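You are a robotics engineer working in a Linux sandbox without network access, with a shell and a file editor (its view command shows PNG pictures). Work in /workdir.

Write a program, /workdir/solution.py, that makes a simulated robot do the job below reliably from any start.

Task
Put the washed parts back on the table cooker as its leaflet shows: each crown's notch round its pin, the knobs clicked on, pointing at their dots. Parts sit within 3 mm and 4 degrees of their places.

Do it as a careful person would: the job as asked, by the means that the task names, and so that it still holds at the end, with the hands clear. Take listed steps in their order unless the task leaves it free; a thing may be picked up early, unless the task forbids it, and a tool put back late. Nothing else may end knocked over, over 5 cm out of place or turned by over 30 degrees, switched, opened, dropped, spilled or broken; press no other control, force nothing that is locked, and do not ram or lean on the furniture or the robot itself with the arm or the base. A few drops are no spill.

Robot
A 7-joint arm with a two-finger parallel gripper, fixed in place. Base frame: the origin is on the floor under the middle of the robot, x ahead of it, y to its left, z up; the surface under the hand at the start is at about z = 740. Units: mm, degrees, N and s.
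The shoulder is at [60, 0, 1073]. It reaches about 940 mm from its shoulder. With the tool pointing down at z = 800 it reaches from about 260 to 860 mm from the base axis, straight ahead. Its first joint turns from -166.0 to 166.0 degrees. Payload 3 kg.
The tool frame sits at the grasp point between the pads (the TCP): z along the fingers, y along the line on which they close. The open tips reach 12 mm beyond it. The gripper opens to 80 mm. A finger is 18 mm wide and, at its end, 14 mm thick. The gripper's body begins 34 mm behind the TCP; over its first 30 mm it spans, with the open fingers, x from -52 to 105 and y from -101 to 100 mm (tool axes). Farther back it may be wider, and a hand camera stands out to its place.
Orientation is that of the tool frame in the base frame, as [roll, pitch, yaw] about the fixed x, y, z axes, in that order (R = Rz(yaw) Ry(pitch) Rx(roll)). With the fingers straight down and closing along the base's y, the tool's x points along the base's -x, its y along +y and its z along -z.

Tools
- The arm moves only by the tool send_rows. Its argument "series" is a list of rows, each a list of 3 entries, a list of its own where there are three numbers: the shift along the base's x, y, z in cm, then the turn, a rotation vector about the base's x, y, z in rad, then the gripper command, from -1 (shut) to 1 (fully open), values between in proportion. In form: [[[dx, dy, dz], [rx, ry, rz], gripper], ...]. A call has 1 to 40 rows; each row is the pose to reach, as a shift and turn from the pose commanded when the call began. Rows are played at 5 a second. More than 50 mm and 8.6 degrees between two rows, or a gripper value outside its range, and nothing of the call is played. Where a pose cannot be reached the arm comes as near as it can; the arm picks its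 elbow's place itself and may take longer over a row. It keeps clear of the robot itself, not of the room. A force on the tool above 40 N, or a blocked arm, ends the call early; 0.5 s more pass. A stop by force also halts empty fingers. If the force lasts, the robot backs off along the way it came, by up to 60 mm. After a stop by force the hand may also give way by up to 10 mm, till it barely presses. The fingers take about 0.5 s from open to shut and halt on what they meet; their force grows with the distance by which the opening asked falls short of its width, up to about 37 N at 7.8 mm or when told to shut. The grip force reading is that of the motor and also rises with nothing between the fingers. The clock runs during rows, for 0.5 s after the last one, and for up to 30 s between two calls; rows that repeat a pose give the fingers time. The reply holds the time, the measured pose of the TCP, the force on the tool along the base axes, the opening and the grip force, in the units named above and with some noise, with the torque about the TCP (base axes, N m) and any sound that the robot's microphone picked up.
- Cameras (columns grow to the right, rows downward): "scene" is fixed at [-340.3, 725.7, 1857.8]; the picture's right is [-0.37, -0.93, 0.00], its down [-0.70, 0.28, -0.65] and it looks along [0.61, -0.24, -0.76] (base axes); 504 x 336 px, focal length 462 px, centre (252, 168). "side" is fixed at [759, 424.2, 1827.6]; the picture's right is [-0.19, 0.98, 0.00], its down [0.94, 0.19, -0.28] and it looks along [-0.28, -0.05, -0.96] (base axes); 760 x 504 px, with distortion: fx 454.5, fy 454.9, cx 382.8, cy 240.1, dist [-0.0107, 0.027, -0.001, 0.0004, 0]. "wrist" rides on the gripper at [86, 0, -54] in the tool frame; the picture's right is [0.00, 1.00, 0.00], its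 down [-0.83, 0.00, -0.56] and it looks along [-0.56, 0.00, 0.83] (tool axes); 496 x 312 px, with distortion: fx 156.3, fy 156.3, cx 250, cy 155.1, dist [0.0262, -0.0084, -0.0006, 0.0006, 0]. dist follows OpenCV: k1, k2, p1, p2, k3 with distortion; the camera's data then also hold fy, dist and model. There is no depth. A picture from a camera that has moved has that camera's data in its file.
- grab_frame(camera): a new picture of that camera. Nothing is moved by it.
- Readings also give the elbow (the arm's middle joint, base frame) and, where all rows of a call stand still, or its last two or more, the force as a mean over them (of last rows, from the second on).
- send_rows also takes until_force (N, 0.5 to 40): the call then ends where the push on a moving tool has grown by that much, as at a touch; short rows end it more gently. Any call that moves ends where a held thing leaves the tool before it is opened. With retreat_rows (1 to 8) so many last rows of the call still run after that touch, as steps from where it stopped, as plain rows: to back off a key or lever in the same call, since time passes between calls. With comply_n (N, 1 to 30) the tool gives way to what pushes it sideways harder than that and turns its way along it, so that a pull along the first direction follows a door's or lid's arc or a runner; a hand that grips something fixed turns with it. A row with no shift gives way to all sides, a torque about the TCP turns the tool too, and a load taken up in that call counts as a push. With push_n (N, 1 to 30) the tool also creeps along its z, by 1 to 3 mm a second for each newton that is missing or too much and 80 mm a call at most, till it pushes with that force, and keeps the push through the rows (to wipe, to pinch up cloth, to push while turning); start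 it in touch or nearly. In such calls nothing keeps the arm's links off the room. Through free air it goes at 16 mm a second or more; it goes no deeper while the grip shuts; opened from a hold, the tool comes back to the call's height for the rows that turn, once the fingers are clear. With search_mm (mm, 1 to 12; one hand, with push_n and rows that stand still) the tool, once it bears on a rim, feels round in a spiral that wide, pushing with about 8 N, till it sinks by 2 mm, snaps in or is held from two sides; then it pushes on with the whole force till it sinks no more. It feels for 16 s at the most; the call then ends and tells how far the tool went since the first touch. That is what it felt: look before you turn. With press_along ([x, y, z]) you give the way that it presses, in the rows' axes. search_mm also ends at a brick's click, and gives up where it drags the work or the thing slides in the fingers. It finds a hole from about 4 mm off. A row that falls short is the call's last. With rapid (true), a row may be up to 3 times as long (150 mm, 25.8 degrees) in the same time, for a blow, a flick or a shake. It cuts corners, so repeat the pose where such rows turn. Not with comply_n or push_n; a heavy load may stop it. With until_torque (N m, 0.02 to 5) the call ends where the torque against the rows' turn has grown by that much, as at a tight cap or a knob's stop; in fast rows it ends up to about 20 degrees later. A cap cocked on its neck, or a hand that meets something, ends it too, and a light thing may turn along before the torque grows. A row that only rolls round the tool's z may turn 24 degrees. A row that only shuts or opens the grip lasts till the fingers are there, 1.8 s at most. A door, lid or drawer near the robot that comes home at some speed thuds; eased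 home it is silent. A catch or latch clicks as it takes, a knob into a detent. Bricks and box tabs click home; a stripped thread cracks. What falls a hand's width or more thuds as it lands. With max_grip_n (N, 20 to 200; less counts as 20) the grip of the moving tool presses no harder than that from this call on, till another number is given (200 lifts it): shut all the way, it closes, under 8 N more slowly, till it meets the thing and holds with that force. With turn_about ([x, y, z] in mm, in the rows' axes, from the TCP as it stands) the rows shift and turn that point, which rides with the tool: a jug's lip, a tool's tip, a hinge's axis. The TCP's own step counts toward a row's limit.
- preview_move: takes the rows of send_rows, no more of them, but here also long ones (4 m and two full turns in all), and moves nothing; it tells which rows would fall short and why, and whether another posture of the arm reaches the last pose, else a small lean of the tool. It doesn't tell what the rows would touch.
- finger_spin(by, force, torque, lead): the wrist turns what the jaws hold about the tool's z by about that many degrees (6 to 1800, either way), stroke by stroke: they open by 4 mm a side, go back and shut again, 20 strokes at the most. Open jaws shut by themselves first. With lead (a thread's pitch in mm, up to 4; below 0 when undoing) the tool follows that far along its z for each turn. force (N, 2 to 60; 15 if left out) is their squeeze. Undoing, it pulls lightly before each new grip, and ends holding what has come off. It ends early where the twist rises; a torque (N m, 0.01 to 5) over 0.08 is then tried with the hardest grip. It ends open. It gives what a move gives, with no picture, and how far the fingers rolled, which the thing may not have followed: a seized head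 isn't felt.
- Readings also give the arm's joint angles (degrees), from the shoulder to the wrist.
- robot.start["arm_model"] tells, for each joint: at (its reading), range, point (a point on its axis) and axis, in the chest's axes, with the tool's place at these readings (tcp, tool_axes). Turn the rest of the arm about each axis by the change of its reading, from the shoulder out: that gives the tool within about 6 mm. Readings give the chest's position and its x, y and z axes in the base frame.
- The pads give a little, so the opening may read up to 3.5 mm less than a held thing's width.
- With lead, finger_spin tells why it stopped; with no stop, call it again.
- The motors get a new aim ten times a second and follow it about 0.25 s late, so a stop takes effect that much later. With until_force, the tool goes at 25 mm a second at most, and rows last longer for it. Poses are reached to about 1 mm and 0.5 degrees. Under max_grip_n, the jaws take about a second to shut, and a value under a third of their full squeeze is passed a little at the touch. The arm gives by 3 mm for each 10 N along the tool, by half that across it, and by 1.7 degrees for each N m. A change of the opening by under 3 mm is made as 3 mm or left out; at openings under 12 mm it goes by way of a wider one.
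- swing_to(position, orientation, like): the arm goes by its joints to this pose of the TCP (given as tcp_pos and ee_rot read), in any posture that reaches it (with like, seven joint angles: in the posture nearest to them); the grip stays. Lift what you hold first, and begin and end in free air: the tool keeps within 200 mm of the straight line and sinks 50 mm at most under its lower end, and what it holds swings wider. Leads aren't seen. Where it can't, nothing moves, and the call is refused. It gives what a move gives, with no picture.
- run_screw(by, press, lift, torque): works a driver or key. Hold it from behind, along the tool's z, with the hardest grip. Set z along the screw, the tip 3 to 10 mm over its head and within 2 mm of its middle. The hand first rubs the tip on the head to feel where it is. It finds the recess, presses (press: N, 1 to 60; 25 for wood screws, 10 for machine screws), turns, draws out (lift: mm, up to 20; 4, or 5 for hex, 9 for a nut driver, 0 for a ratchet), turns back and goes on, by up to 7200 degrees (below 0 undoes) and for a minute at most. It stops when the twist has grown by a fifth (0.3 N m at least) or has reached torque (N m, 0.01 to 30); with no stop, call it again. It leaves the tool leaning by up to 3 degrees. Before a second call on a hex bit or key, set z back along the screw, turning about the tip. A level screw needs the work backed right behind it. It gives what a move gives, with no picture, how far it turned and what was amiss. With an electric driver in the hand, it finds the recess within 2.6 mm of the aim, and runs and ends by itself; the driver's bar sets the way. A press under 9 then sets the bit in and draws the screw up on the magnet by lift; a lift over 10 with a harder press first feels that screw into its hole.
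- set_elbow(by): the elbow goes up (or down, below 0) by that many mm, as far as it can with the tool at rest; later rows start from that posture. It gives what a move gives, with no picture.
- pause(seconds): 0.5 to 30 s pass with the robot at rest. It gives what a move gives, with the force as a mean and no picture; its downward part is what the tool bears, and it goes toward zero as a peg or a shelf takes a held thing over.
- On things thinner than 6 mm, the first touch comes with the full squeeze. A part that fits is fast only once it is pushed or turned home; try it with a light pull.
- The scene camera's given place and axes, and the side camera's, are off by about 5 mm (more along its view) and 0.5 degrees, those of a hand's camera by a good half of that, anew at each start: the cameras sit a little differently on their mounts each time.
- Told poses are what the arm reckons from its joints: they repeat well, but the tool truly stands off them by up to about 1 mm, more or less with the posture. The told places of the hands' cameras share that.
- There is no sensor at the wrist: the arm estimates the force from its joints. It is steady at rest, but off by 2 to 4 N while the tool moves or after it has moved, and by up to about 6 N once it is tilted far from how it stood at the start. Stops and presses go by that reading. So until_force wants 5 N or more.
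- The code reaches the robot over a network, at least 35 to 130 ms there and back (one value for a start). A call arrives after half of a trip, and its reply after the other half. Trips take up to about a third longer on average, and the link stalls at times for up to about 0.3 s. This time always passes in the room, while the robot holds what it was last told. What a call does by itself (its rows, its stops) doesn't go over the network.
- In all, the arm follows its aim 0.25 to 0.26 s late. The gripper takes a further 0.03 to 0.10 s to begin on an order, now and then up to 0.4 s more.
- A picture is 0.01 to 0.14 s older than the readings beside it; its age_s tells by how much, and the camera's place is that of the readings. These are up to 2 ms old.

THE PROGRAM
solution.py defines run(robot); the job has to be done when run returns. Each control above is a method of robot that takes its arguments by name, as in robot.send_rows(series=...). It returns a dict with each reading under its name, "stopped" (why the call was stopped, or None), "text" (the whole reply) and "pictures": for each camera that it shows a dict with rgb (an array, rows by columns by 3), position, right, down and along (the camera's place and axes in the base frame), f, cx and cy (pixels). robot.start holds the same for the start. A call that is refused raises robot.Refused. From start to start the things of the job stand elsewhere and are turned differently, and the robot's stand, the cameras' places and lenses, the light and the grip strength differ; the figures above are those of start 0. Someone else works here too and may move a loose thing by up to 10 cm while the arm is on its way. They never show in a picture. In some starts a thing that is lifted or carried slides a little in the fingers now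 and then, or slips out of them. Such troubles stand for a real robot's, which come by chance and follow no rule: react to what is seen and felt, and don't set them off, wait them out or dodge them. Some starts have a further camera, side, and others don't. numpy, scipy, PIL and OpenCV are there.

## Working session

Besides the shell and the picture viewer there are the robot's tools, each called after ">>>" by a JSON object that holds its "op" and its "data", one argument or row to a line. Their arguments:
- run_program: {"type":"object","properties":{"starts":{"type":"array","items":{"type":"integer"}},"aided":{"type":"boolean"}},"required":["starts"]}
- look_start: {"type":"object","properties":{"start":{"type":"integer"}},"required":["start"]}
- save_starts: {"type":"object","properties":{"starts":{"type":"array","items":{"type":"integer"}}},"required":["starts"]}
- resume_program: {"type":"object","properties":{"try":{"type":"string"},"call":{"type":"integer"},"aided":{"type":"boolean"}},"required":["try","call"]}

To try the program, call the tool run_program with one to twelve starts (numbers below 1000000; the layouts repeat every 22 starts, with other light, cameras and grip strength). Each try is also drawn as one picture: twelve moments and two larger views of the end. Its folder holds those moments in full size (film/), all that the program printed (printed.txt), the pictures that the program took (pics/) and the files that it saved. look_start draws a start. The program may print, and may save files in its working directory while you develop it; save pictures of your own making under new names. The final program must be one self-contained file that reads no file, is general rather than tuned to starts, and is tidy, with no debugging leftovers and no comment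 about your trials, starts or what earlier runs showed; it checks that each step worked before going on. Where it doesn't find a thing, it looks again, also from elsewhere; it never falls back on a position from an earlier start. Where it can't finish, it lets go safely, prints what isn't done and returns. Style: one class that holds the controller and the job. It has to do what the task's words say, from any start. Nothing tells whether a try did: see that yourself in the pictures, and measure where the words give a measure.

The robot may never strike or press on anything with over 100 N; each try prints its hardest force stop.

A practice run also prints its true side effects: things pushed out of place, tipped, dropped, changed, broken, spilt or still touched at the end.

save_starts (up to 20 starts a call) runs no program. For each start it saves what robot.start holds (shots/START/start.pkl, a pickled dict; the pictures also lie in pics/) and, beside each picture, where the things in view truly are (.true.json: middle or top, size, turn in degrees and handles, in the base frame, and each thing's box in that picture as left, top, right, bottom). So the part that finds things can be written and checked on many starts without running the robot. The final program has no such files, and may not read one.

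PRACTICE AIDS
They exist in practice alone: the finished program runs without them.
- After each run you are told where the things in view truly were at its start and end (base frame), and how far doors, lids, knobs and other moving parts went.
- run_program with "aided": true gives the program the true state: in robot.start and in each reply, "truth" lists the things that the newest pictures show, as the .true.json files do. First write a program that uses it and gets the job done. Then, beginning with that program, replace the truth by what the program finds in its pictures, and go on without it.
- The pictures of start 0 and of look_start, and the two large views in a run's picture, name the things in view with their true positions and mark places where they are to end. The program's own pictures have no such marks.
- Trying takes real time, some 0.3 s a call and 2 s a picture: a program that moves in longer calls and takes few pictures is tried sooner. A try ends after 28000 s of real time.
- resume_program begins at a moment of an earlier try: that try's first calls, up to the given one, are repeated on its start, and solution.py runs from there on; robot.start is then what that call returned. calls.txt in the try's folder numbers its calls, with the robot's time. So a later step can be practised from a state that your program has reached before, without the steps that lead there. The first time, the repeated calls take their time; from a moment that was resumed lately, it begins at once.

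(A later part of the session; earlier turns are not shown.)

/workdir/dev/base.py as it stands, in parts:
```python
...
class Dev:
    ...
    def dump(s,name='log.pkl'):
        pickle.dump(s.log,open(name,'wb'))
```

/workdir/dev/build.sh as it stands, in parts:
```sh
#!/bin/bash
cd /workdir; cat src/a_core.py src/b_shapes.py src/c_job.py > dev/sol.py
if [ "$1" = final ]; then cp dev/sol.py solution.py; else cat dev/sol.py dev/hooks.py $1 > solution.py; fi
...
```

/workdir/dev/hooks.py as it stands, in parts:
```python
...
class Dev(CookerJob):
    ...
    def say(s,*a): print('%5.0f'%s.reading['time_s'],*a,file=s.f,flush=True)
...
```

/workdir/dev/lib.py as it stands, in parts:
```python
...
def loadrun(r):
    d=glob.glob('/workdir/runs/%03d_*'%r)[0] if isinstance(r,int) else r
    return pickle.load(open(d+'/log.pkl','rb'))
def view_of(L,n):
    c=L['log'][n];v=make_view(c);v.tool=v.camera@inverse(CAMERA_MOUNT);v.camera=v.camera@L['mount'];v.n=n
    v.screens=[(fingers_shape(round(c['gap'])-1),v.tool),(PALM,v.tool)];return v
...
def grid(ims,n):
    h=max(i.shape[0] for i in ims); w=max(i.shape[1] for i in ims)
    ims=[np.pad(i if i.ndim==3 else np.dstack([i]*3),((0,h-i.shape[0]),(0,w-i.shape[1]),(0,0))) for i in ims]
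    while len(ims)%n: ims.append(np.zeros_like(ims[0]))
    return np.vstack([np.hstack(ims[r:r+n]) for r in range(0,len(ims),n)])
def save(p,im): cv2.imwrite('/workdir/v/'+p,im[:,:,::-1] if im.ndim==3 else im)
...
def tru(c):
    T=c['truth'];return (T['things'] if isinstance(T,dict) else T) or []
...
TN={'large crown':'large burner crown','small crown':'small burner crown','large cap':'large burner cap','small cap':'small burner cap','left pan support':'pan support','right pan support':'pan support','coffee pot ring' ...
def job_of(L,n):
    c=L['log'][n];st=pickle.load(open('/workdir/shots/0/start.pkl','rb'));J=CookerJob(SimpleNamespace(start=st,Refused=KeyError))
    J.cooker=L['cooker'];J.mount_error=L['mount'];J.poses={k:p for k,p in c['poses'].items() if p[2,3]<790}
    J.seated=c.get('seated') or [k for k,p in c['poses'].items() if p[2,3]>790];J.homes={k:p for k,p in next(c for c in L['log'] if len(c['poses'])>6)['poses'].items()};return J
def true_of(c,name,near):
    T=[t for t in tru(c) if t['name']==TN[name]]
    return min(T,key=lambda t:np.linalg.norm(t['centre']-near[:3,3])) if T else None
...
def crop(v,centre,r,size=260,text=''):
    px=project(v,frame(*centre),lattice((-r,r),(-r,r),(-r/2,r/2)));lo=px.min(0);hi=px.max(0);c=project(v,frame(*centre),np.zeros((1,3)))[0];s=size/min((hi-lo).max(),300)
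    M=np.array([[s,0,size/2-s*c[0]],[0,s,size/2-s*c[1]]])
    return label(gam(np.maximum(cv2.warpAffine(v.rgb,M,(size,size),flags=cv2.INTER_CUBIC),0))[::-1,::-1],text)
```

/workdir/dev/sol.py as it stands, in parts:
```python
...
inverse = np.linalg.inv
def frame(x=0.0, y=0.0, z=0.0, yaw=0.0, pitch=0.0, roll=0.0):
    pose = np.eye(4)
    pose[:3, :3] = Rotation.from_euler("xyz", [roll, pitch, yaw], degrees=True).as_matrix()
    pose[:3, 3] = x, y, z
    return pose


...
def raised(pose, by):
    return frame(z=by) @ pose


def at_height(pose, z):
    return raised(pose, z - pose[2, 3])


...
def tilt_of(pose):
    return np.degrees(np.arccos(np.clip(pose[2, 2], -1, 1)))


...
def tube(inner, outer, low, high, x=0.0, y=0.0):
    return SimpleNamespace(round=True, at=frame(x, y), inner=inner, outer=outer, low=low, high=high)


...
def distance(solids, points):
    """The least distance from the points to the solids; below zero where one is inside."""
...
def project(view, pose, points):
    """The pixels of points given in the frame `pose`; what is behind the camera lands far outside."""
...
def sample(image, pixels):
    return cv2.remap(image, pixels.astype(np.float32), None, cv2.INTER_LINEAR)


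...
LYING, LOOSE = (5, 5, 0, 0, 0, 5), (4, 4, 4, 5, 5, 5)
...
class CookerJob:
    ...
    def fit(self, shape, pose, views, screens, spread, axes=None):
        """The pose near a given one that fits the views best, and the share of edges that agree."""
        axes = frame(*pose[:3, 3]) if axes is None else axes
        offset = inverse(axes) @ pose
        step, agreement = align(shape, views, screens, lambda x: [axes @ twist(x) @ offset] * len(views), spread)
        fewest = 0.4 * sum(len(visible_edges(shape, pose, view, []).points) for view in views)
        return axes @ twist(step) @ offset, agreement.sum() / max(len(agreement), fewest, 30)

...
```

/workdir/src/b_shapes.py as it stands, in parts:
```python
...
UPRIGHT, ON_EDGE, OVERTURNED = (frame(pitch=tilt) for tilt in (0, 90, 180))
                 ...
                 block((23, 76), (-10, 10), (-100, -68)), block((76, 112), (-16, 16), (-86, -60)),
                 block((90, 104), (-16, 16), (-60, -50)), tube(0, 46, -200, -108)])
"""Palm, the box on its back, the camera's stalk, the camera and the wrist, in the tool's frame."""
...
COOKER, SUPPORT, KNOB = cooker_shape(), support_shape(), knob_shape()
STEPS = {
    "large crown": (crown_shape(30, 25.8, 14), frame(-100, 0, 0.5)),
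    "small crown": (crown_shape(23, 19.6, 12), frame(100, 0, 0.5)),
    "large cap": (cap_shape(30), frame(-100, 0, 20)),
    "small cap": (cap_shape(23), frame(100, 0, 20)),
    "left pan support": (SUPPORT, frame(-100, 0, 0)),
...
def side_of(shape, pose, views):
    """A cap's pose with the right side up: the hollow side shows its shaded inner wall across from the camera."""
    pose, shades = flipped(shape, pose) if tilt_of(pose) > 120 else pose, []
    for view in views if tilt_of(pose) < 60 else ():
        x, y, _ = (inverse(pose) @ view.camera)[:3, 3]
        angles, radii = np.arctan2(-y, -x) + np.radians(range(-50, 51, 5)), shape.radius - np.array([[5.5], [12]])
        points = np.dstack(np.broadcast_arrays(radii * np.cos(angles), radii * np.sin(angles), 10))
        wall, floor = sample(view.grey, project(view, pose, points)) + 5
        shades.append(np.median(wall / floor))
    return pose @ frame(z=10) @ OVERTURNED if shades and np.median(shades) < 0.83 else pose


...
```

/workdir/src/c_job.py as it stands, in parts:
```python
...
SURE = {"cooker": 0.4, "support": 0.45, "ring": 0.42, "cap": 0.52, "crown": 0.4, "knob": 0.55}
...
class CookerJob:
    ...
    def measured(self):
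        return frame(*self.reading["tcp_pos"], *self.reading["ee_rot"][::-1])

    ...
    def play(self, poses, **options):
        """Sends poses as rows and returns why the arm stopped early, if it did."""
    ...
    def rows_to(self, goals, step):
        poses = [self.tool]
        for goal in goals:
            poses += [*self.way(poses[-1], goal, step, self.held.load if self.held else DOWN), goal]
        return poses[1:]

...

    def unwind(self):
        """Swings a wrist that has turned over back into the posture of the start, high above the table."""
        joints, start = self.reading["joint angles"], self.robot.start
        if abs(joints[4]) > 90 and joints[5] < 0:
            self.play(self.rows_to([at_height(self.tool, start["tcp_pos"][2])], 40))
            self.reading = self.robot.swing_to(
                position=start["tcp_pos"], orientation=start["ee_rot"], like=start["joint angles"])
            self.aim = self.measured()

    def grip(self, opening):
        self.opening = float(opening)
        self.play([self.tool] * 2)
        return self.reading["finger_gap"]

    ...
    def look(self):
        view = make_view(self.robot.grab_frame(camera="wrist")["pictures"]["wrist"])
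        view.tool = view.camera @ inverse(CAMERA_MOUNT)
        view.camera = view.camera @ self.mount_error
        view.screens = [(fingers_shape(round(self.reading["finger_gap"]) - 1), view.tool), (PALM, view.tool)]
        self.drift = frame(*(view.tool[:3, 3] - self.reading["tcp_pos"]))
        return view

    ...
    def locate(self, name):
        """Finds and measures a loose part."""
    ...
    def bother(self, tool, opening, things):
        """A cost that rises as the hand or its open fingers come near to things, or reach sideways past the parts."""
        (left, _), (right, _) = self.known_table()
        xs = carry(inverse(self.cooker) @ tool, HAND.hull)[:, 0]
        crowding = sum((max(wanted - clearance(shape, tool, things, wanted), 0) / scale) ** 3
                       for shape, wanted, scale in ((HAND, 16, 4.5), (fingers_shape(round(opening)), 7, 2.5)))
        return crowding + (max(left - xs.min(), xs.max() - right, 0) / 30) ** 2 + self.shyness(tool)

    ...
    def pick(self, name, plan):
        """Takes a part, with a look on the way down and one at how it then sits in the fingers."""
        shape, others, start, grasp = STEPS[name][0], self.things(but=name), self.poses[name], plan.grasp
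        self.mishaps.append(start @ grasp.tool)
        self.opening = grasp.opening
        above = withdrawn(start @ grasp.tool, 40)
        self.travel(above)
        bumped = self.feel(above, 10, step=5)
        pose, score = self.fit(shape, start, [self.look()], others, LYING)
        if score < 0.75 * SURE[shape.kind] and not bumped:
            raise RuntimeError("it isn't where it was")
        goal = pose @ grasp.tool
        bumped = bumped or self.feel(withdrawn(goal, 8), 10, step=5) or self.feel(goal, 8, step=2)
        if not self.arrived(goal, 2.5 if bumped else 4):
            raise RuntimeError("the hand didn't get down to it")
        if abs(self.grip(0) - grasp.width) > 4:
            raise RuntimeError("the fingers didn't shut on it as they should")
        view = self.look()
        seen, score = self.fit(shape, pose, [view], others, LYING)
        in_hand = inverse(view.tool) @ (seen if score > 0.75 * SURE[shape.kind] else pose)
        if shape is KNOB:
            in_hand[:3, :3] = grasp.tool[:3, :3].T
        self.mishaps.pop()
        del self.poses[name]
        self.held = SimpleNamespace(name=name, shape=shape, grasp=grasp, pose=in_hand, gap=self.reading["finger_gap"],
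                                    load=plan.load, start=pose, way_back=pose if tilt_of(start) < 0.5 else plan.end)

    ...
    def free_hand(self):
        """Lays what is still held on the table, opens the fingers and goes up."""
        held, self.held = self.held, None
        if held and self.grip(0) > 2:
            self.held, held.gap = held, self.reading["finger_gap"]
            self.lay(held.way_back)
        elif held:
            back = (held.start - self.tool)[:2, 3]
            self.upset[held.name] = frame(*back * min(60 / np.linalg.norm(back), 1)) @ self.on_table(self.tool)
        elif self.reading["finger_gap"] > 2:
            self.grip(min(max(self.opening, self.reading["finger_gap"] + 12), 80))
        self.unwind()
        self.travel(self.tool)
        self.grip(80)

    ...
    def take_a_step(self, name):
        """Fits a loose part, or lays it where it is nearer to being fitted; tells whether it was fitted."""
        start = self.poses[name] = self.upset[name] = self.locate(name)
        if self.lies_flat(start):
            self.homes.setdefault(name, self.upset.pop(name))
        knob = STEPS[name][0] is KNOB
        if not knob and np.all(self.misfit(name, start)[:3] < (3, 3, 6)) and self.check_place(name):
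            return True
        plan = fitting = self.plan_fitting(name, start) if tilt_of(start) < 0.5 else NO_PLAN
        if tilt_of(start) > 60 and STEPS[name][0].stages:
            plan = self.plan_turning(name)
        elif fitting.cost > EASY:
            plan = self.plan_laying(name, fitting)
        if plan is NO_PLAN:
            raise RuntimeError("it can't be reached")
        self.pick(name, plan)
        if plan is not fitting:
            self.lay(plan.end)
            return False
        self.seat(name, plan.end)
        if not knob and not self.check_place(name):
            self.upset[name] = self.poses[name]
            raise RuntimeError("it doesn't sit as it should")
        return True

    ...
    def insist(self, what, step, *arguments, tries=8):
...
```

```bash
cd /workdir; for r in 028_start0 028_start26; do echo "#### $r"; grep -E 'FLIP|RESULT|!!|NOARR|located| plan |UNWOUND|play.*(thud|blocked)' runs/$r/trace.txt | sed 's/strain/st/; s/located/loc/; s/burner //; s/cpu [0-9]*//' | cut -c1-200; done
```

```text
#### 028_start0
   57  loc [268.2 580.2 752. ] yaw -44 tilt 0 [('large crown', [268.0, 581.0, 752.0], -44.0, 0)]
   57   FLIP large crown 92
   57  plan 15.7 head 151 -> 180 lean 15 77 z 16 w 60 st 0.0 0.0 stoop 0.0 0.0 out 0.0 clear [25. 25. 18. 19.]  
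  206  loc [420.2 517.7 831.3] yaw 135 tilt 90 [('large crown', [420.0, 519.0, 832.0], 45.0, 90)]
  206   FLIP large crown 155
  206  plan 14.8 head 180 -> 180 lean 30 35 z 10 w 60 st 0.0 0.0 stoop 0.0 0.0 out 0.0 clear [23. 11. 25. 10.]  
  293  loc [626.1 258.2 814. ] yaw 27 tilt 180 [('large crown', [627.0, 259.0, 814.0], 29.0, 180)]
  293   FLIP large crown None
  293  plan 15.4 head 27 -> 30 lean 0 0 z 5 w 60 st 0.0 0.0 stoop 0.0 0.0 out 0.0 clear [25.  8. 25.  8.]  
  319   FLIPPED large crown
  387  loc [627.1 256.5 814. ] yaw 0 tilt 180 [('large crown', [627.0, 258.0, 814.0], 33.0, 180)]
  387  plan 7.7 head 220 -> 180 lean 5 83 z 5 w 60 st 0.0 0.0 stoop 0.0 0.0 out 0.0 clear [25.  7. 15. 20.]  
  496  loc [299.8 462.5 752. ] yaw -149 tilt 0 [('large crown', [300.0, 463.0, 754.0], -149.0, 4)]
  496  plan 3.8 head 50 -> 154 lean 10 10 z 22 w 60 st 0.2 0.0 stoop 0.0 0.0 out 1.1 clear [14.  5. 25.  7.]  
  522   RESULT large crown True (flipped)
  552  loc [405.2 318.  752. ] yaw -168 tilt 0 [('small crown', [406.0, 319.0, 752.0], -169.0, 0)]
  552   FLIP small crown 92
  552  plan 20.4 head 87 -> 180 lean 5 87 z 22 w 46 st 0.8 0.0 stoop 0.0 0.0 out 0.0 clear [25. 25. 11. 13.]  
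  641  loc [392.1 489.7 824.3] yaw 134 tilt 90 [('small crown', [392.0, 491.0, 824.0], -135.0, 90)]
  641   FLIP small crown None
  641  plan 14.8 head -1 -> -0 lean 30 30 z 10 w 46 st 0.0 0.0 stoop 0.0 0.0 out 0.0 clear [19. 11. 19. 11.]  
  656 !! it isn't where it was
  711  loc [392.1 489.7 824.3] yaw 134 tilt 90 [('small crown', [392.0, 491.0, 824.0], -135.0, 90)]
  711  plan 0.8 head 179 -> 180 lean 45 20 z 15 w 46 st 0.0 0.0 stoop 0.0 0.0 out 0.0 clear [25. 10. 20. 25.] LAY [-302. -185.] tilt 90 -> 25 
  792  loc [247.9 529.6 752. ] yaw -73 tilt 0 [('small crown', [248.0, 531.0, 752.0], -73.0, 0)]
  792  plan 0.2 head 62 -> 90 lean 0 0 z 21 w 46 st 0.0 0.0 stoop 0.0 0.0 out 0.1 clear [25. 25. 25.  7.]  
  819   RESULT small crown True (flipped)
  822  loc [480.9 240.  744.8] yaw 0 tilt 0 [('large cap', [481.0, 241.0, 745.0], -13.0, 0)]
  822   FLIP large cap 105
  822  plan 30.4 head 75 -> 180 lean 5 100 z 13 w 60 st 0.7 0.0 stoop 0.5 0.0 out 0.0 clear [25. 25.  7. 17.]  
  847   play 8 13 z 844.0 want 823.7 gap 59.2   in row 7: the arm was blocked (hand on something outside)
  850   play 2 z 842.8 want 836.8 gap 73.1   in row 2: the arm was blocked (hand on something outside)
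  850   NOARRIVE want [354. 532. 837.] head 73 tilt 99 off [ 5.8 -3.8  1.2 -0.3 -0.4  0.6] q [88.9, 73.1, -13.3, 63.6, -58.3, 115.6, -42.9] time_s: 850.0 | tcp_pos: [356.1, 535.3, 842.8] | ee_rot: [-8
  850 !! the arm didn't arrive (stopped in row 2: the arm was blocked (hand on something outside); the commanded pose is now the measured one)
  897  loc [385.7 501.4 808.6] yaw -0 tilt 1 [('large cap', [385.0, 503.0, 807.0], -8.0, 180)]
  897  plan 3.8 head 210 -> 210 lean 10 10 z 17 w 60 st 0.0 0.0 stoop 0.0 0.0 out 0.1 clear [25.  6. 20. 25.] LAY [-260. -118.] tilt 1 -> 0 
  931  loc [321.2 553.1 744.8] yaw 152 tilt 180 []
  931  plan 13.6 head 45 -> 180 lean 20 97 z -5 w 60 st 2.0 0.0 stoop 0.0 0.0 out 0.0 clear [15. 17.  8. 13.]  
 1001  loc [384.  502.3 806.8] yaw 0 tilt 0 [('large cap', [384.0, 504.0, 807.0], -44.0, 0)]
 1001  plan 13.8 head 180 -> 180 lean 0 0 z 13 w 60 st 0.0 0.0 stoop 0.0 0.0 out 13.8 clear [25.  1. 25.  9.]  
 1033   RESULT large cap True (flipped)
 1036  loc [261.3 432.4 744.8] yaw 0 tilt 0 [('small cap', [261.0, 434.0, 745.0], 140.0, 0)]
 1036   FLIP small cap 105
 1036  plan 23.9 head 285 -> 180 lean 20 85 z 15 w 46 st 0.4 0.0 stoop 0.6 0.0 out 0.1 clear [16.  6. 11.  9.]  
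 1124  loc [376.9 504.2 808.4] yaw -174 tilt 176 [('small cap', [377.0, 505.0, 807.0], 57.0, 180)]
 1124   FLIP small cap None
 1124  plan 18.3 head 58 -> 60 lean 4 4 z -3 w 46 st 0.0 0.0 stoop 0.0 0.0 out 0.9 clear [25.  5. 25. 25.] LAY [-267. -205.] tilt 176 -> 176 
 1158   FLIPPED small cap
 1190  loc [254.6 497.3 745.9] yaw -173 tilt 179 [('small cap', [254.0, 499.0, 745.0], 59.0, 180)]
 1190  plan 12.0 head 270 -> 180 lean 25 92 z -7 w 46 st 0.0 0.0 stoop 0.0 0.0 out 1.8 clear [11. 25. 10.  5.]  
 1227   play 8 13 z 818.8 want 806.8 gap 44.9   in row 10: the arm was blocked (forearm on something outside)
 1229   play 5 z 818.5 want 817.1 gap 58.8   in row 2: the arm was blocked
 1229   NOARRIVE want [351. 531. 817.] head 73 tilt 92 off [-0.2 -0.3 43.4 -0.  -0.   0. ] q [115.7, 85.8, -55.9, 79.5, -15.9, 87.6, -57.0] time_s: 1228.6 | tcp_pos: [382.3, 501.6, 818.5] | ee_rot: [-
 1229 !! the arm didn't arrive (stopped in row 2: the arm was blocked; the commanded pose is now the measured one)
 1288  loc [379.3 500.5 806.8] yaw 0 tilt 0 [('small cap', [379.0, 502.0, 807.0], 125.0, 0)]
 1288  plan 13.8 head 135 -> 135 lean 0 0 z 13 w 46 st 0.0 0.0 stoop 0.0 0.0 out 13.8 clear [18.  1. 25.  9.]  
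 1320   RESULT small cap True (flipped)
 1322  loc [828.4 249.6 761.5] yaw 48 tilt 0 [('pan support', [829.0, 251.0, 762.0], 138.0, 0)]
 1322  plan 0.3 head 48 -> 45 lean 5 5 z 45 w 6 st 0.1 0.0 stoop 0.0 0.0 out 0.0 clear [15. 25. 25. 12.]  
 1351   RESULT right pan support True 
 1354  loc [707.7 129.3 745.8] yaw -1 tilt 0 [('coffee pot ring', [708.0, 131.0, 746.0], 119.0, 0)]
 1354   FLIP no plan
 1354   FLIPPED coffee pot ring
 1411  loc [707.5 129.2 745.8] yaw -1 tilt 0 [('coffee pot ring', [708.0, 131.0, 746.0], 119.0, 0)]
 1411  plan 0.3 head 134 -> 90 lean 0 0 z 14 w 27 st 0.0 0.0 stoop 0.0 0.0 out 0.0 clear [25. 25. 25. 10.]  
 1462   RESULT coffee pot ring True (flipped)
 1470  loc [312.5 376.7 751.5] yaw -146 tilt 0 [('cooker knob', [312.0, 378.0, 752.0], -148.0, 0)]
 1470   FLIP no plan
 1470   FLIPPED left knob
 1529  loc [312.5 376.5 751.5] yaw -147 tilt 0 [('cooker knob', [312.0, 378.0, 752.0], -148.0, 0)]
 1529  plan 2.6 head 123 -> 75 lean 0 0 z 13 w 36 st 0.0 0.0 stoop 0.1 0.1 out 0.0 clear [25. 25. 25. 25.] LAY [-132. -250.] tilt 0 -> 0 
 1582  loc [317.1 367.8 751.5] yaw 164 tilt 0 [('cooker knob', [316.0, 369.0, 752.0], 165.0, 0)]
 1582  plan 1.8 head 119 -> 270 lean 0 0 z 22 w 12 st 0.0 0.6 stoop 0.0 0.0 out 0.0 clear [25. 25. 25. 10.]  
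 1617   RESULT left knob True (flipped)
 1623  loc [567.1 189.  751.5] yaw -162 tilt 0 [('cooker knob', [567.0, 190.0, 752.0], -164.0, 0)]
 1623   FLIP no plan
 1623   FLIPPED right knob
 1680  loc [567.  188.7 751.5] yaw -164 tilt 0 [('cooker knob', [567.0, 190.0, 752.0], -164.0, 0)]
 1680  plan 6.7 head 121 -> 90 lean 10 10 z 14 w 36 st 0.0 0.8 stoop 0.2 0.2 out 2.6 clear [10. 25. 19. 25.] LAY [ 168. -210.] tilt 0 -> 0 
 1735  loc [558.6 185.3 751.5] yaw 164 tilt 0 [('cooker knob', [559.0, 187.0, 752.0], 164.0, 0)]
 1735  plan 3.3 head 119 -> 270 lean 5 5 z 22 w 12 st 0.0 1.4 stoop 0.0 0.0 out 0.0 clear [15. 25. 13.  9.]  
 1763   RESULT right knob True (flipped)
#### 028_start26
   56  loc [200.2 555.6 752.6] yaw 174 tilt 0 [('large crown', [201.0, 555.0, 752.0], 174.0, 0)]
   56   FLIP large crown 92
   56  plan 15.7 head 189 -> 180 lean 15 77 z 16 w 60 st 0.0 0.0 stoop 0.0 0.0 out 0.2 clear [15. 25. 18. 19.]  
  145  loc [349.9 453.1 831.9] yaw 124 tilt 90 [('large crown', [351.0, 453.0, 831.0], -146.0, 90)]
  145   FLIP large crown 155
  145  plan 14.9 head 169 -> 180 lean 5 70 z 12 w 60 st 0.0 0.0 stoop 0.0 0.0 out 0.0 clear [25. 21. 16. 11.]  
  235  loc [353.7 459.3 814.6] yaw 0 tilt 180 [('large crown', [355.0, 459.0, 814.0], -59.0, 180)]
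  235   FLIP large crown None
  235  plan 15.4 head 209 -> 210 lean 0 0 z 5 w 60 st 0.0 0.0 stoop 0.0 0.0 out 0.0 clear [25.  8. 20. 25.] LAY [-224. -231.] tilt 180 -> 180 
  263   FLIPPED large crown
  392   NOARRIVE want [535. 576. 936.] head 165 tilt 0 off [-182.8   -7.9  -28.7    0.2    0.1   -6.1] q [163.7, -62.0, -91.3, 114.7, -64.6, 77.3, -126.3] time_s: 392.5 | tcp_pos: [382.6, 476.6, 964.6
  392 !! the arm didn't arrive (out of reach)
  441   NOARRIVE want [504. 559. 926.] head 165 tilt 20 off [-102.8   -9.4  -67.5   -3.1  -13.2   -3.7] q [163.9, -70.3, -89.7, 113.8, -76.5, 78.0, -122.9] time_s: 440.9 | tcp_pos: [406.3, 492.3, 956.
  441 !! the arm didn't arrive (out of reach)
  605  loc [230.3 415.5 752.6] yaw 90 tilt 180 [('large crown', [231.0, 416.0, 752.0], -63.0, 180)]
  605  plan 7.0 head 205 -> 180 lean 25 63 z 8 w 60 st 0.0 0.0 stoop 0.0 0.0 out 0.0 clear [20. 13. 25. 18.]  
  685  loc [585.5 217.8 831.9] yaw 133 tilt 90 [('large crown', [587.0, 218.0, 831.0], -136.0, 90)]
  685  plan 0.8 head 179 -> 180 lean 50 15 z 15 w 60 st 0.0 0.0 stoop 0.0 0.0 out 0.0 clear [19. 17. 25.  9.]  
  767  loc [592.3 220.1 814.6] yaw 173 tilt 0 [('large crown', [593.0, 220.0, 814.0], 173.0, 0)]
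  767  plan 1.7 head -13 -> 129 lean 0 0 z 21 w 60 st 0.1 0.0 stoop 0.0 0.0 out 0.0 clear [25.  9. 25.  7.]  
  790   RESULT large crown True (flipped)
  800  loc [375.9 279.2 752.6] yaw -43 tilt 0 [('small crown', [377.0, 280.0, 752.0], -43.0, 0)]
  800   FLIP small crown 92
  800  plan 23.9 head 62 -> 0 lean 5 87 z 22 w 46 st 2.9 0.0 stoop 0.0 0.0 out 0.9 clear [12.  5. 11. 13.]  
  915  loc [589.3 221.4 824.9] yaw -45 tilt 90 [('small crown', [590.0, 222.0, 824.0], -136.0, 90)]
  915   FLIP small crown None
  915  plan 14.8 head 180 -> 180 lean 45 45 z 9 w 46 st 0.0 0.0 stoop 0.0 0.0 out 0.0 clear [18. 10. 18. 10.]  
  944   FLIPPED small crown
 1029  loc [588.9 222.  824.9] yaw -45 tilt 90 [('small crown', [590.0, 222.0, 824.0], -136.0, 90)]
 1029  plan 0.8 head 180 -> 180 lean 60 5 z 15 w 46 st 0.0 0.0 stoop 0.0 0.0 out 0.0 clear [24. 11. 25.  7.]  
 1053 !! it isn't where it was
 1235  loc [591.8 219.7 820.7] yaw 137 tilt 102 [('small crown', [590.0, 222.0, 824.0], -136.0, 90)]
 1235  plan 1.4 head 177 -> 180 lean 42 35 z 15 w 46 st 0.0 0.0 stoop 0.0 0.0 out 0.0 clear [20.  9. 25.  7.]  
 1257 !! it isn't where it was
 1349  loc [592.4 219.3 824.9] yaw 147 tilt 95 [('small crown', [590.0, 222.0, 824.0], -136.0, 90)]
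 1349  plan 1.5 head -3 -> 0 lean 0 70 z 11 w 46 st 0.0 0.0 stoop 0.0 0.0 out 0.0 clear [25. 17. 15.  6.]  
 1367 !! it isn't where it was
 1371   RESULT small crown False (flipped)
 1374  loc [490.1 154.5 745.4] yaw 0 tilt 0 [('large cap', [491.0, 154.0, 745.0], -110.0, 0)]
 1374   FLIP large cap 105
 1374  plan 24.8 head 135 -> 180 lean 25 80 z 15 w 60 st 1.0 0.0 stoop 1.3 0.0 out 0.5 clear [12. 25. 17. 16.]  
 1403   FLIPPED large cap
 1664  loc [347.6 469.6 807.4] yaw -129 tilt 180 [('large cap', [348.0, 470.0, 807.0], 150.0, 180)]
 1664  plan 12.1 head 195 -> 210 lean 90 27 z -1 w 60 st 0.0 0.0 stoop 0.0 0.0 out 8.5 clear [12.  2. 25. 11.]  
 1762  loc [415.9 410.3 807.4] yaw 0 tilt 0 [('large cap', [417.0, 410.0, 807.0], -15.0, 0)]
 1762  plan 13.8 head 135 -> 135 lean 0 0 z 13 w 60 st 0.0 0.0 stoop 0.0 0.0 out 13.8 clear [25.  1. 25.  9.]  
 1793   RESULT large cap True (flipped)
 1798  loc [317.4 545.5 745.4] yaw 0 tilt 0 [('small cap', [318.0, 546.0, 745.0], 62.0, 0)]
 1798   FLIP small cap 105
 1798  plan 47.8 head 15 -> 180 lean 5 100 z 13 w 46 st 2.2 0.0 stoop 0.5 4.9 out 4.5 clear [ 9. 21.  5. 11.]  
 1824   play 42 z 847.1 want 842.0 gap 44.5   in row 40: the arm was blocked (hand on something outside)
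 1824   NOARRIVE want [349. 465. 842.] head 76 tilt 100 off [ 5.1 -0.1  0.1 -0.4 -0.7  0.6] q [109.0, 68.4, -36.8, 88.9, -39.5, 98.4, -42.1] time_s: 1823.5 | tcp_pos: [349.3, 465.9, 847.2] | ee_rot: [
 1824 !! the arm didn't arrive (stopped in row 40: the arm was blocked (hand on something outside); the commanded pose is now the measured one)
 1845  loc [316.2 545.7 745.4] yaw 0 tilt 0 [('small cap', [317.0, 546.0, 745.0], 63.0, 0)]
 1845  plan 2.2 head 195 -> 195 lean 10 10 z 14 w 46 st 0.0 0.0 stoop 0.2 0.0 out 1.3 clear [11. 21. 25. 16.]  
 1874 !! it doesn't sit as it should
 1963  loc [623.  348.3 820.1] yaw 1 tilt 14 [('small cap', [624.0, 349.0, 820.0], 62.0, 13)]
 1963  plan 2.7 head 46 -> -45 lean 22 10 z 14 w 46 st 0.0 0.2 stoop 0.0 0.2 out 0.1 clear [25.  6. 12. 18.] LAY [ 249. -138.] tilt 14 -> 0 
 2000  loc [629.3 145.2 745.4] yaw -0 tilt 0 [('small cap', [630.0, 145.0, 745.0], -30.0, 0)]
 2000  plan 2.4 head -45 -> 0 lean 10 10 z 14 w 46 st 0.2 0.0 stoop 0.2 0.0 out 0.9 clear [12. 18. 25. 16.]  
 2029 !! it doesn't sit as it should
 2033   RESULT small cap False (flipped)
 2036  loc [389.6 666.6 762.1] yaw 47 tilt 0 [('pan support', [391.0, 667.0, 762.0], 47.0, 0)]
 2036  plan 0.0 head 137 -> 135 lean 0 0 z 44 w 6 st 0.0 0.0 stoop 0.0 0.0 out 0.0 clear [16. 25. 25. 13.]  
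 2044 !! it isn't where it was
 2054  loc [426.6 701.7 762.1] yaw 47 tilt 0 [('pan support', [427.0, 702.0, 762.0], 48.0, 0)]
 2054  plan 2.9 head 48 -> 45 lean 5 5 z 45 w 6 st 0.9 0.0 stoop 0.0 0.0 out 1.8 clear [25. 25. 25. 14.]  
 2089   RESULT right pan support True 
 2093  loc [674.8  -2.7 746.4] yaw 25 tilt 0 [('coffee pot ring', [676.0, -3.0, 746.0], -34.0, 0)]
 2093   FLIP no plan
 2093   FLIPPED coffee pot ring
 2171  loc [674.8  -3.  746.4] yaw 25 tilt 0 [('coffee pot ring', [676.0, -3.0, 746.0], -34.0, 0)]
 2171  plan 0.5 head 40 -> 90 lean 0 0 z 14 w 27 st 0.0 0.0 stoop 0.0 0.0 out 0.1 clear [25. 25. 25. 12.]  
 2202   RESULT coffee pot ring True (flipped)
 2206  loc [334.8 330.  752.1] yaw -59 tilt 0 [('cooker knob', [336.0, 330.0, 752.0], -59.0, 0)]
 2206   FLIP no plan
 2206   FLIPPED left knob
 2263  loc [334.3 330.4 752.1] yaw -59 tilt 0 [('cooker knob', [336.0, 330.0, 752.0], -59.0, 0)]
 2263  plan 0.1 head 76 -> 90 lean 0 0 z 22 w 12 st 0.0 0.0 stoop 0.0 0.0 out 0.0 clear [14. 25. 25. 10.]  
 2314   RESULT left knob True (flipped)
 2317  loc [543.5  87.4 752.1] yaw -144 tilt 0 [('cooker knob', [545.0, 88.0, 752.0], -145.0, 0)]
 2317   FLIP right knob 100
 2317  plan 44.2 head -39 -> 120 lean 40 60 z 14 w 36 st 0.0 0.0 stoop 21.3 0.0 out 0.0 clear [25. 25. 18.  7.]  
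 2405  loc [589.8 223.  819.1] yaw 18 tilt 90 [('cooker knob', [591.0, 223.0, 820.0], -15.0, 90)]
 2405   FLIP no plan
 2405   FLIPPED right knob
 2486  loc [589.7 223.1 819. ] yaw 18 tilt 90 [('cooker knob', [591.0, 223.0, 820.0], -15.0, 90)]
 2486  plan 2.9 head 120 -> 30 lean 5 40 z 3 w 36 st 0.0 0.0 stoop 0.0 0.0 out 0.0 clear [25.  8. 24. 25.] LAY [ 271. -198.] tilt 90 -> 45 
 2526 !! the hand didn't get down to it
 2584  loc [589.6 223.1 819.2] yaw 17 tilt 90 [('cooker knob', [591.0, 223.0, 820.0], -15.0, 90)]
 2584  plan 3.1 head 120 -> 120 lean 60 15 z 9 w 36 st 0.2 0.0 stoop 0.0 0.0 out 0.0 clear [18.  6. 21. 25.] LAY [ 280. -135.] tilt 90 -> 45 
 2693  loc [653.5 126.4 752.1] yaw 18 tilt 0 [('cooker knob', [654.0, 127.0, 752.0], 18.0, 0)]
 2693  plan 0.4 head 153 -> 90 lean 0 0 z 22 w 12 st 0.0 0.0 stoop 0.0 0.0 out 0.0 clear [18. 25. 24. 10.]  
 2746   RESULT right knob True (flipped)
```

```bash
cd /workdir; cat > dev/dbg.py <<'E'
exec(open('/workdir/dev/lib.py').read())
for r in sorted(glob.glob('runs/027*')+glob.glob('runs/028*')+glob.glob('runs/024*')):
    L=loadrun(r);q=np.array([c['q'] for c in L['log']]);print(r,q.min(0).round(0),q.max(0).round(0))
L=loadrun('runs/028_start0')
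ns=[k for k,c in enumerate(L['log']) if 860<c['t']<932];print([(k,L['log'][k]['t']) for k in ns])
ims=[]
for k in ns:
    c=L['log'][k];t=true_of(c,'large cap',frame(385,503,807))
    if t: ims.append(crop(view_of(L,k),t['centre'],36,220,str(k)))
save('a.png',grid(ims,5))
E
python3 dev/dbg.py
```

```text
runs/024_start0 [ -13.  -10.   -5.   56.  -42.    4. -155.] [ 55.  72.  50. 154.  29.  73. 102.]
runs/024_start10 [ -16.   -8.  -28.   56.  -22.    2. -159.] [ 72.  61.  29. 144.  17.  75.  76.]
runs/024_start11 [   0.  -18.  -19.   64.  -23.   -3. -182.] [ 69.  55.  24. 154.  32.  69.  82.]
runs/024_start13 [  34.  -45.  -70.   61.  -44.  -14. -196.] [131.  69.  -8. 171.  69.  67.  84.]
runs/024_start15 [  24.  -37. -120.   56.  -43.    6. -173.] [151.  65.  12. 160.  50.  66.  78.]
runs/024_start16 [  -4.   -2.  -10.   55.  -57.    9. -149.] [ 59.  65.  39. 136.  13.  84.  83.]
runs/024_start17 [ -13.  -10.    0.   63.  -60.    3. -146.] [ 60.  68.  49. 144.   4.  74.  89.]
runs/024_start18 [  -0.  -10.  -34.   54.  -38.    3. -189.] [ 55.  72.  22. 155.  32.  72.  86.]
runs/024_start19 [ -30.   -4.  -42.   60.  -47.    5. -171.] [ 40.  66.  39. 138.  32.  80.  79.]
runs/024_start2 [  15.   -2.  -46.   54.  -24.   11. -171.] [103.  70.  11. 132.  38.  78.  67.]
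runs/024_start20 [   8.  -19.  -23.   57.  -66.    8. -184.] [ 70.  60.  43. 153.  37.  66.  85.]
runs/024_start21 [  25.  -42.  -46.   58.  -20.    0. -193.] [ 92.  66.  10. 171.  37.  66.  84.]
runs/027_start13 [  28.  -42.  -61.   62.  -38.  -13. -196.] [126.  67.  -2. 168.  75.  65.  84.]
runs/027_start15 [  34.  -30.  -65.   59.  -15.    7. -173.] [104.  69.  11. 160.  50.  64.  78.]
runs/027_start26 [  13.  -18.  -23.   74.  -40.    9. -157.] [ 68.  51.  34. 152.  23.  67.  82.]
runs/027_start27 [ -34.   -1.  -25.   56.  -21.    4. -165.] [ 26.  60.  24. 139.  20.  82.  75.]
runs/027_start28 [   0.   -9.  -16.   58.  -46.    0. -154.] [ 62.  63.  41. 144.  10.  74.  79.]
runs/027_start30 [  16.   -1.  -25.   66.  -25.    9. -164.] [ 62.  53.  31. 136.  22.  75.  80.]
runs/027_start34 [  -4.  -10.  -25.   58.  -42.    1. -172.] [ 86.  56.  43. 144.  28.  73.  79.]
runs/028_start0 [   6.  -10. -107.   57.  -38.    4. -203.] [163.  76.  39. 155.  74.  78.  83.]
runs/028_start26 [   1.  -73. -127.   57.  -74.    2. -195.] [164.  65.  29. 154. 112.  96. 105.]
[(105, 861.4), (106, 865.8), (107, 870.1), (108, 888.2), (109, 892.6), (110, 897.0), (111, 914.1), (112, 919.1), (113, 930.8)]
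```

View /workdir/v/a.png

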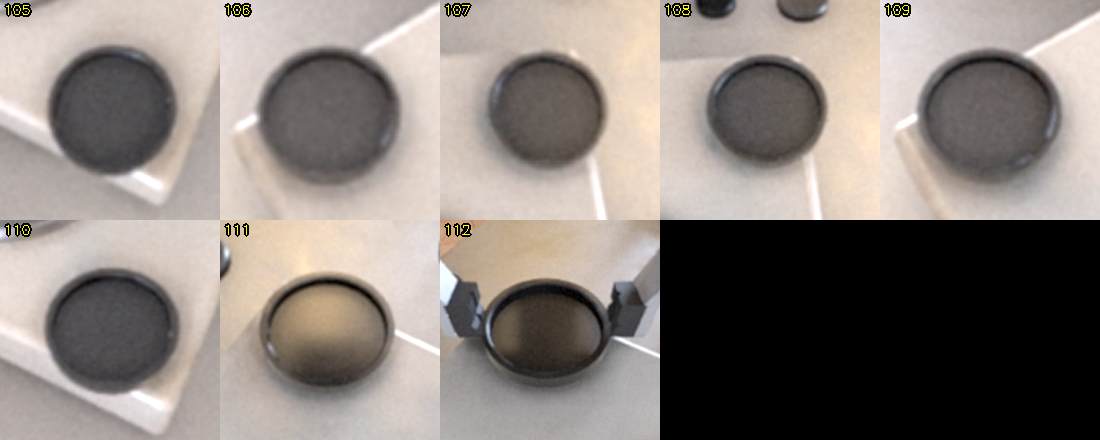

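```bash
cd /workdir; cat > dev/dbg.py <<'E'
exec(open('/workdir/dev/lib.py').read())
def shade(shape,pose,view):
    x,y,_=(inverse(pose)@view.camera)[:3,3]
    angles=np.arctan2(-y,-x)+np.radians(range(-50,51,5));radii=shape.radius-np.array([[3.5],[4.3],[5.1],[5.9],[11]])
    points=np.dstack(np.broadcast_arrays(radii*np.cos(angles),radii*np.sin(angles),10))
    g=sample(view.grey,project(view,pose,points))+5
    return np.median(g[:-1]/g[-1],axis=1)
res={0:[],180:[]}
for r in sorted(glob.glob('runs/027*')+glob.glob('runs/028*')+glob.glob('runs/026*')+glob.glob('runs/024*')):
    L=loadrun(r)
    for k,c in enumerate(L['log']):
        if 'cap' not in c['name'] or not ('measure' in c['by'] or 'rummage' in c['by']): continue
        for t in tru(c):
            if t['name']==TN[c['name']] and t['tilt'] in(0,180) and np.linalg.norm(np.array(c['position'])-t['centre'])<240:
                v=view_of(L,k);J=job_of(L,k);shape=STEPS[c['name']][0]
                p,sc=J.fit(shape,frame(*t['centre'])@frame(z=-5),[v],[],LYING)
                if sc>.5: res[t['tilt']].append((shade(shape,p,v),r,k,round(np.linalg.norm(np.array(c['position'])-t['centre']))))
for k,l in res.items():
    a=np.array([x[0] for x in l]);print(k,len(l));print(np.percentile(a,[0,10,50,90,100],axis=0));print(np.sort(a.min(1)))
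E
python3 dev/dbg.py
```

```text
0 137
[[0.88 0.88 0.89 0.9 ]
 [0.99 0.98 0.99 0.99]
 [1.04 1.02 1.01 1.01]
 [1.14 1.05 1.03 1.03]
 [1.24 1.1  1.1  1.09]]
[0.88 0.88 0.88 0.89 0.89 0.89 0.89 0.92 0.93 0.94 0.94 0.97 0.98 0.98 0.98 0.98 0.99 0.99 0.99 0.99 0.99 0.99 0.99 0.99 0.99 0.99 0.99 0.99 0.99 0.99 0.99 0.99 1.   1.   1.   1.   1.   1.   1.
 1.   1.   1.   1.   1.   1.   1.   1.   1.   1.   1.   1.   1.   1.   1.   1.   1.   1.   1.   1.   1.   1.   1.   1.   1.   1.   1.01 1.01 1.01 1.01 1.01 1.01 1.01 1.01 1.01 1.01 1.01 1.01 1.01
 1.01 1.01 1.01 1.01 1.01 1.01 1.01 1.01 1.01 1.01 1.01 1.01 1.01 1.01 1.01 1.01 1.01 1.01 1.01 1.01 1.01 1.01 1.01 1.01 1.01 1.02 1.02 1.02 1.02 1.02 1.02 1.02 1.02 1.02 1.02 1.02 1.02 1.02 1.02
 1.02 1.02 1.02 1.02 1.02 1.02 1.03 1.03 1.03 1.03 1.03 1.03 1.03 1.04 1.04 1.04 1.04 1.04 1.05 1.09]
180 25
[[0.79 0.65 0.58 0.52]
 [0.93 0.74 0.64 0.59]
 [1.27 1.07 0.9  0.77]
 [1.64 1.48 1.25 1.01]
 [1.8  1.68 1.41 1.1 ]]
[0.52 0.54 0.58 0.58 0.6  0.64 0.66 0.71 0.73 0.74 0.74 0.75 0.75 0.79 0.8  0.81 0.86 0.87 0.88 0.89 0.95 1.   1.02 1.03 1.1 ]
```

```bash
cd /workdir; sed -i 's/np.array(\[\[3.5\],\[4.3\],\[5.1\],\[5.9\],\[11\]\])/np.array([[4],[5],[6],[7],[8],[9],[10],[13]])/' dev/dbg.py; cat >> dev/dbg.py <<'E'
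for x in res[180]: print(x)
E
python3 dev/dbg.py
```

```text
0 137
[[0.84 0.85 0.86 0.89 0.9  0.92 0.94]
 [0.99 0.99 0.99 0.99 0.99 0.99 0.99]
 [1.03 1.01 1.01 1.01 1.01 1.01 1.  ]
 [1.08 1.04 1.03 1.03 1.03 1.02 1.02]
 [1.14 1.11 1.1  1.1  1.07 1.05 1.04]]
[0.84 0.85 0.85 0.85 0.85 0.85 0.86 0.91 0.92 0.92 0.93 0.97 0.97 0.98 0.98 0.98 0.98 0.98 0.98 0.99 0.99 0.99 0.99 0.99 0.99 0.99 0.99 0.99 0.99 0.99 0.99 0.99 0.99 0.99 0.99 0.99 0.99 0.99 1.
 1.   1.   1.   1.   1.   1.   1.   1.   1.   1.   1.   1.   1.   1.   1.   1.   1.   1.   1.   1.   1.   1.   1.   1.   1.   1.   1.   1.   1.   1.   1.   1.   1.   1.   1.   1.   1.   1.   1.
 1.   1.   1.01 1.01 1.01 1.01 1.01 1.01 1.01 1.01 1.01 1.01 1.01 1.01 1.01 1.01 1.01 1.01 1.01 1.01 1.01 1.01 1.01 1.01 1.01 1.01 1.01 1.01 1.01 1.01 1.01 1.01 1.01 1.01 1.01 1.01 1.01 1.02 1.02
 1.02 1.02 1.02 1.02 1.02 1.02 1.02 1.02 1.02 1.02 1.02 1.02 1.02 1.02 1.02 1.02 1.03 1.03 1.03 1.04]
180 25
[[0.66 0.56 0.48 0.44 0.55 0.68 0.82]
 [0.76 0.62 0.55 0.57 0.57 0.7  0.83]
 [1.09 0.88 0.7  0.66 0.74 0.84 0.9 ]
 [1.44 1.18 0.96 0.79 0.82 0.88 0.93]
 [1.59 1.37 1.02 1.   1.   1.   1.  ]]
[0.44 0.48 0.54 0.55 0.55 0.55 0.56 0.58 0.59 0.6  0.61 0.64 0.64 0.65 0.65 0.65 0.67 0.68 0.68 0.7  0.72 0.73 0.74 0.75 1.  ]
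(array([0.66, 0.56, 0.57, 0.69, 0.8 , 0.86, 0.9 ], dtype=float32), 'runs/026_start103', 44, 216)
(array([0.77, 0.6 , 0.58, 0.67, 0.8 , 0.88, 0.94], dtype=float32), 'runs/026_start103', 45, 215)
(array([0.85, 0.72, 0.63, 0.59, 0.68, 0.78, 0.85], dtype=float32), 'runs/026_start103', 46, 214)
(array([1.21, 0.99, 0.82, 0.75, 0.79, 0.85, 0.89], dtype=float32), 'runs/028_start0', 105, 230)
(array([0.87, 0.7 , 0.6 , 0.64, 0.74, 0.84, 0.9 ], dtype=float32), 'runs/028_start0', 106, 240)
(array([1.  , 0.78, 0.68, 0.7 , 0.76, 0.84, 0.9 ], dtype=float32), 'runs/028_start0', 107, 234)
(array([1.18, 0.96, 0.7 , 0.55, 0.57, 0.69, 0.83], dtype=float32), 'runs/028_start0', 108, 180)
(array([0.97, 0.7 , 0.5 , 0.44, 0.57, 0.72, 0.86], dtype=float32), 'runs/028_start0', 109, 182)
(array([1.15, 0.96, 0.75, 0.65, 0.66, 0.74, 0.84], dtype=float32), 'runs/028_start0', 110, 181)
(array([1.1 , 0.9 , 0.75, 0.72, 0.79, 0.86, 0.9 ], dtype=float32), 'runs/028_start0', 131, 226)
(array([1.01, 0.81, 0.7 , 0.7 , 0.77, 0.84, 0.9 ], dtype=float32), 'runs/028_start0', 133, 236)
(array([1.23, 0.97, 0.73, 0.61, 0.66, 0.78, 0.87], dtype=float32), 'runs/028_start0', 134, 187)
(array([0.92, 0.65, 0.48, 0.49, 0.63, 0.78, 0.89], dtype=float32), 'runs/028_start0', 135, 189)
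(array([1.22, 1.02, 0.79, 0.65, 0.65, 0.78, 0.85], dtype=float32), 'runs/028_start0', 136, 188)
(array([1.13, 0.88, 0.69, 0.65, 0.74, 0.84, 0.9 ], dtype=float32), 'runs/028_start0', 142, 214)
(array([0.76, 0.61, 0.54, 0.64, 0.77, 0.87, 0.91], dtype=float32), 'runs/028_start0', 143, 216)
(array([1.02, 0.81, 0.69, 0.67, 0.76, 0.85, 0.9 ], dtype=float32), 'runs/028_start0', 144, 214)
(array([1.14, 0.93, 0.79, 0.74, 0.83, 0.87, 0.92], dtype=float32), 'runs/028_start26', 169, 229)
(array([1.09, 0.85, 0.68, 0.64, 0.71, 0.83, 0.91], dtype=float32), 'runs/028_start26', 171, 234)
(array([1.5 , 1.22, 0.93, 0.66, 0.55, 0.69, 0.83], dtype=float32), 'runs/028_start26', 172, 181)
(array([1.46, 1.27, 0.98, 0.77, 0.68, 0.76, 0.85], dtype=float32), 'runs/028_start26', 174, 182)
(array([1., 1., 1., 1., 1., 1., 1.], dtype=float32), 'runs/028_start26', 175, 231)
(array([0.67, 0.64, 0.75, 0.84, 0.88, 0.92, 0.95], dtype=float32), 'runs/028_start26', 193, 220)
(array([1.4 , 1.12, 0.81, 0.59, 0.55, 0.68, 0.82], dtype=float32), 'runs/028_start26', 195, 182)
(array([1.59, 1.37, 1.02, 0.8 , 0.73, 0.78, 0.87], dtype=float32), 'runs/028_start26', 197, 182)
```

```bash
cd /workdir; python3 - <<'E'
p='src/b_shapes.py';s=open(p).read()
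s=s.replace('''        angles, radii = np.arctan2(-y, -x) + np.radians(range(-50, 51, 5)), shape.radius - np.array([[5.5], [12]])
        points = np.dstack(np.broadcast_arrays(radii * np.cos(angles), radii * np.sin(angles), 10))
        wall, floor = sample(view.grey, project(view, pose, points)) + 5
        shades.append(np.median(wall / floor))
    return pose @ frame(z=10) @ OVERTURNED if shades and np.median(shades) < 0.83 else pose
''','''        angles, radii = np.arctan2(-y, -x) + np.radians(range(-50, 51, 5)), shape.radius - np.c_[[5, 6, 7, 8, 13]]
        points = np.dstack(np.broadcast_arrays(radii * np.cos(angles), radii * np.sin(angles), 10))
        *wall, floor = sample(view.grey, project(view, pose, points)) + 5
        shades.append(np.median(wall / floor, axis=1).min())
    return pose @ frame(z=10) @ OVERTURNED if shades and np.median(shades) < 0.78 else pose
''')
s=s.replace("tube(0, 46, -200, -108)])","tube(0, 46, -160, -108), tube(0, 54, -290, -160)])")
open(p,'w').write(s)
p='src/c_job.py';s=open(p).read()
s=s.replace("(max(left - xs.min(), xs.max() - right, 0) / 30) ** 2","(max(left - xs.min(), xs.max() - right, 0) / 25) ** 3")
old=s[s.index("    def unwind"):s.index("    def grip")]
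new='''    def unwind(self):
        """Swings an arm whose wrist has turned over, or whose first joint nears its stop, back to its first posture."""
        joints, start = self.reading["joint angles"], self.robot.start
        if abs(joints[0]) > 140 or abs(joints[4]) > 90 and joints[5] < 0:
            high = at_height(self.tool, start["tcp_pos"][2])
            self.play(self.rows_to([high, frame(*start["tcp_pos"] - high[:3, 3]) @ high], 40))
            self.reading = self.robot.swing_to(
                position=start["tcp_pos"], orientation=start["ee_rot"], like=start["joint angles"])
            self.aim = self.measured()

'''
s=s.replace(old,new)
s=s.replace('''        pose, score = self.fit(shape, start, [self.look()], others, LYING)
        if score < 0.75 * SURE[shape.kind] and not bumped:
''','''        pose, score = self.fit(shape, start, [self.look()], others, LYING) if tilt_of(start) < 60 else (start, 1)
        if score < 0.75 * SURE[shape.kind] and not bumped:
''')
s=s.replace('''        start = self.poses[name] = self.upset[name] = self.locate(name)
''','''        self.unwind()
        start = self.poses[name] = self.upset[name] = self.locate(name)
''')
open(p,'w').write(s)
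E
cat > dev/x_wall.py <<'E'
class X(Dev):
    "drops parts on purpose beside the cooker's wall"
    def __init__(s,r):
        super().__init__(r);s.rng=np.random.default_rng(int(abs(r.start['tcp_pos'][0]*1000+r.start['tcp_pos'][1]*77))+SEED);s.done=set();s.seating=False;s.drops=[]
    def seat(s,name,end):
        s.seating=name not in s.done and name in s.victims
        try: return super().seat(name,end)
        finally: s.seating=False
    def move(s,*goals,**o):
        if not(s.held and s.seating and len(goals)==3): return super().move(*goals,**o)
        name=s.held.name;s.done.add(name);s.seating=False
        poses=s.rows_to(goals,3);inv=inverse(s.cooker);gap=s.held.shape.radius*s.rng.uniform(0.1,1.3)+4
        over=[k for k,p in enumerate(poses) if distance(COOKER.solids,(inv@at_height(p@s.held.pose,780))[None,:3,3])<gap]
        poses=s.rows_to([goals[0],poses[over[0]]],30);tail=[poses[-1]]*3
        if len(poses)>36: s.play(poses[:-20]);poses=poses[-20:]
        start,rows=s.tool,[]
        for j,pose in enumerate(poses+tail):
            turn=Rotation.from_matrix(pose[:3,:3]@start[:3,:3].T).as_rotvec()
            rows.append([((pose-start)[:3,3]/10).tolist(),turn.tolist(),-1 if j<len(poses) else (s.held.gap+12)/40-1])
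        s.reading=s.robot.send_rows(series=rows);s.aim=s.measured();s.opening=s.held.gap+12
        held,s.held=s.held,None
        s.play([raised(s.tool,15)]*3);s.held=held
        s.say('  DROPPED',name,(inv@poses[-1]@held.pose)[:3,3].round(0));s.drops.append(dict(name=name,n=len(s.log),at=poses[-1]@held.pose,tool=s.tool,start=held.start))
        raise RuntimeError('dropped on purpose')
    def run(s):
        names=list(STEPS);s.victims=[n for n in names if s.rng.random()<SHARE]
        s.insist('cooker',s.prepare,tries=2)
        for name in names:
            ok=s.insist(name,s.fit_part,name,tries=4)
            s.say('  RESULT',name,ok,'(dropped)' if name in s.done else '')
            pickle.dump(s.drops,open('drops.pkl','wb'))
            if not ok and STEPS[name][0].kind in('crown',): break
SEED=0;SHARE=1
E
cat > dev/sum.sh <<'E'
#!/bin/bash
cd /workdir; for r in runs/$1; do echo "#### $r"; grep -E 'FLIP|DROPP|RESULT|!!|NOARR|located| plan |UNWOUND|play.*(thud|blocked|left the)' $r/trace.txt | grep -v 'on purpose' | sed -E 's/strain/st/; s/located/loc/; s/burner //; s/cpu [0-9]*//; s/\.0([], )])/\1/g; s/ st 0 0 stoop 0 0 out 0//; s/ +/ /g' | cut -c1-170; done
E
chmod +x dev/sum.sh; dev/build.sh dev/x_wall.py
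```

```text
1465 solution.py
```

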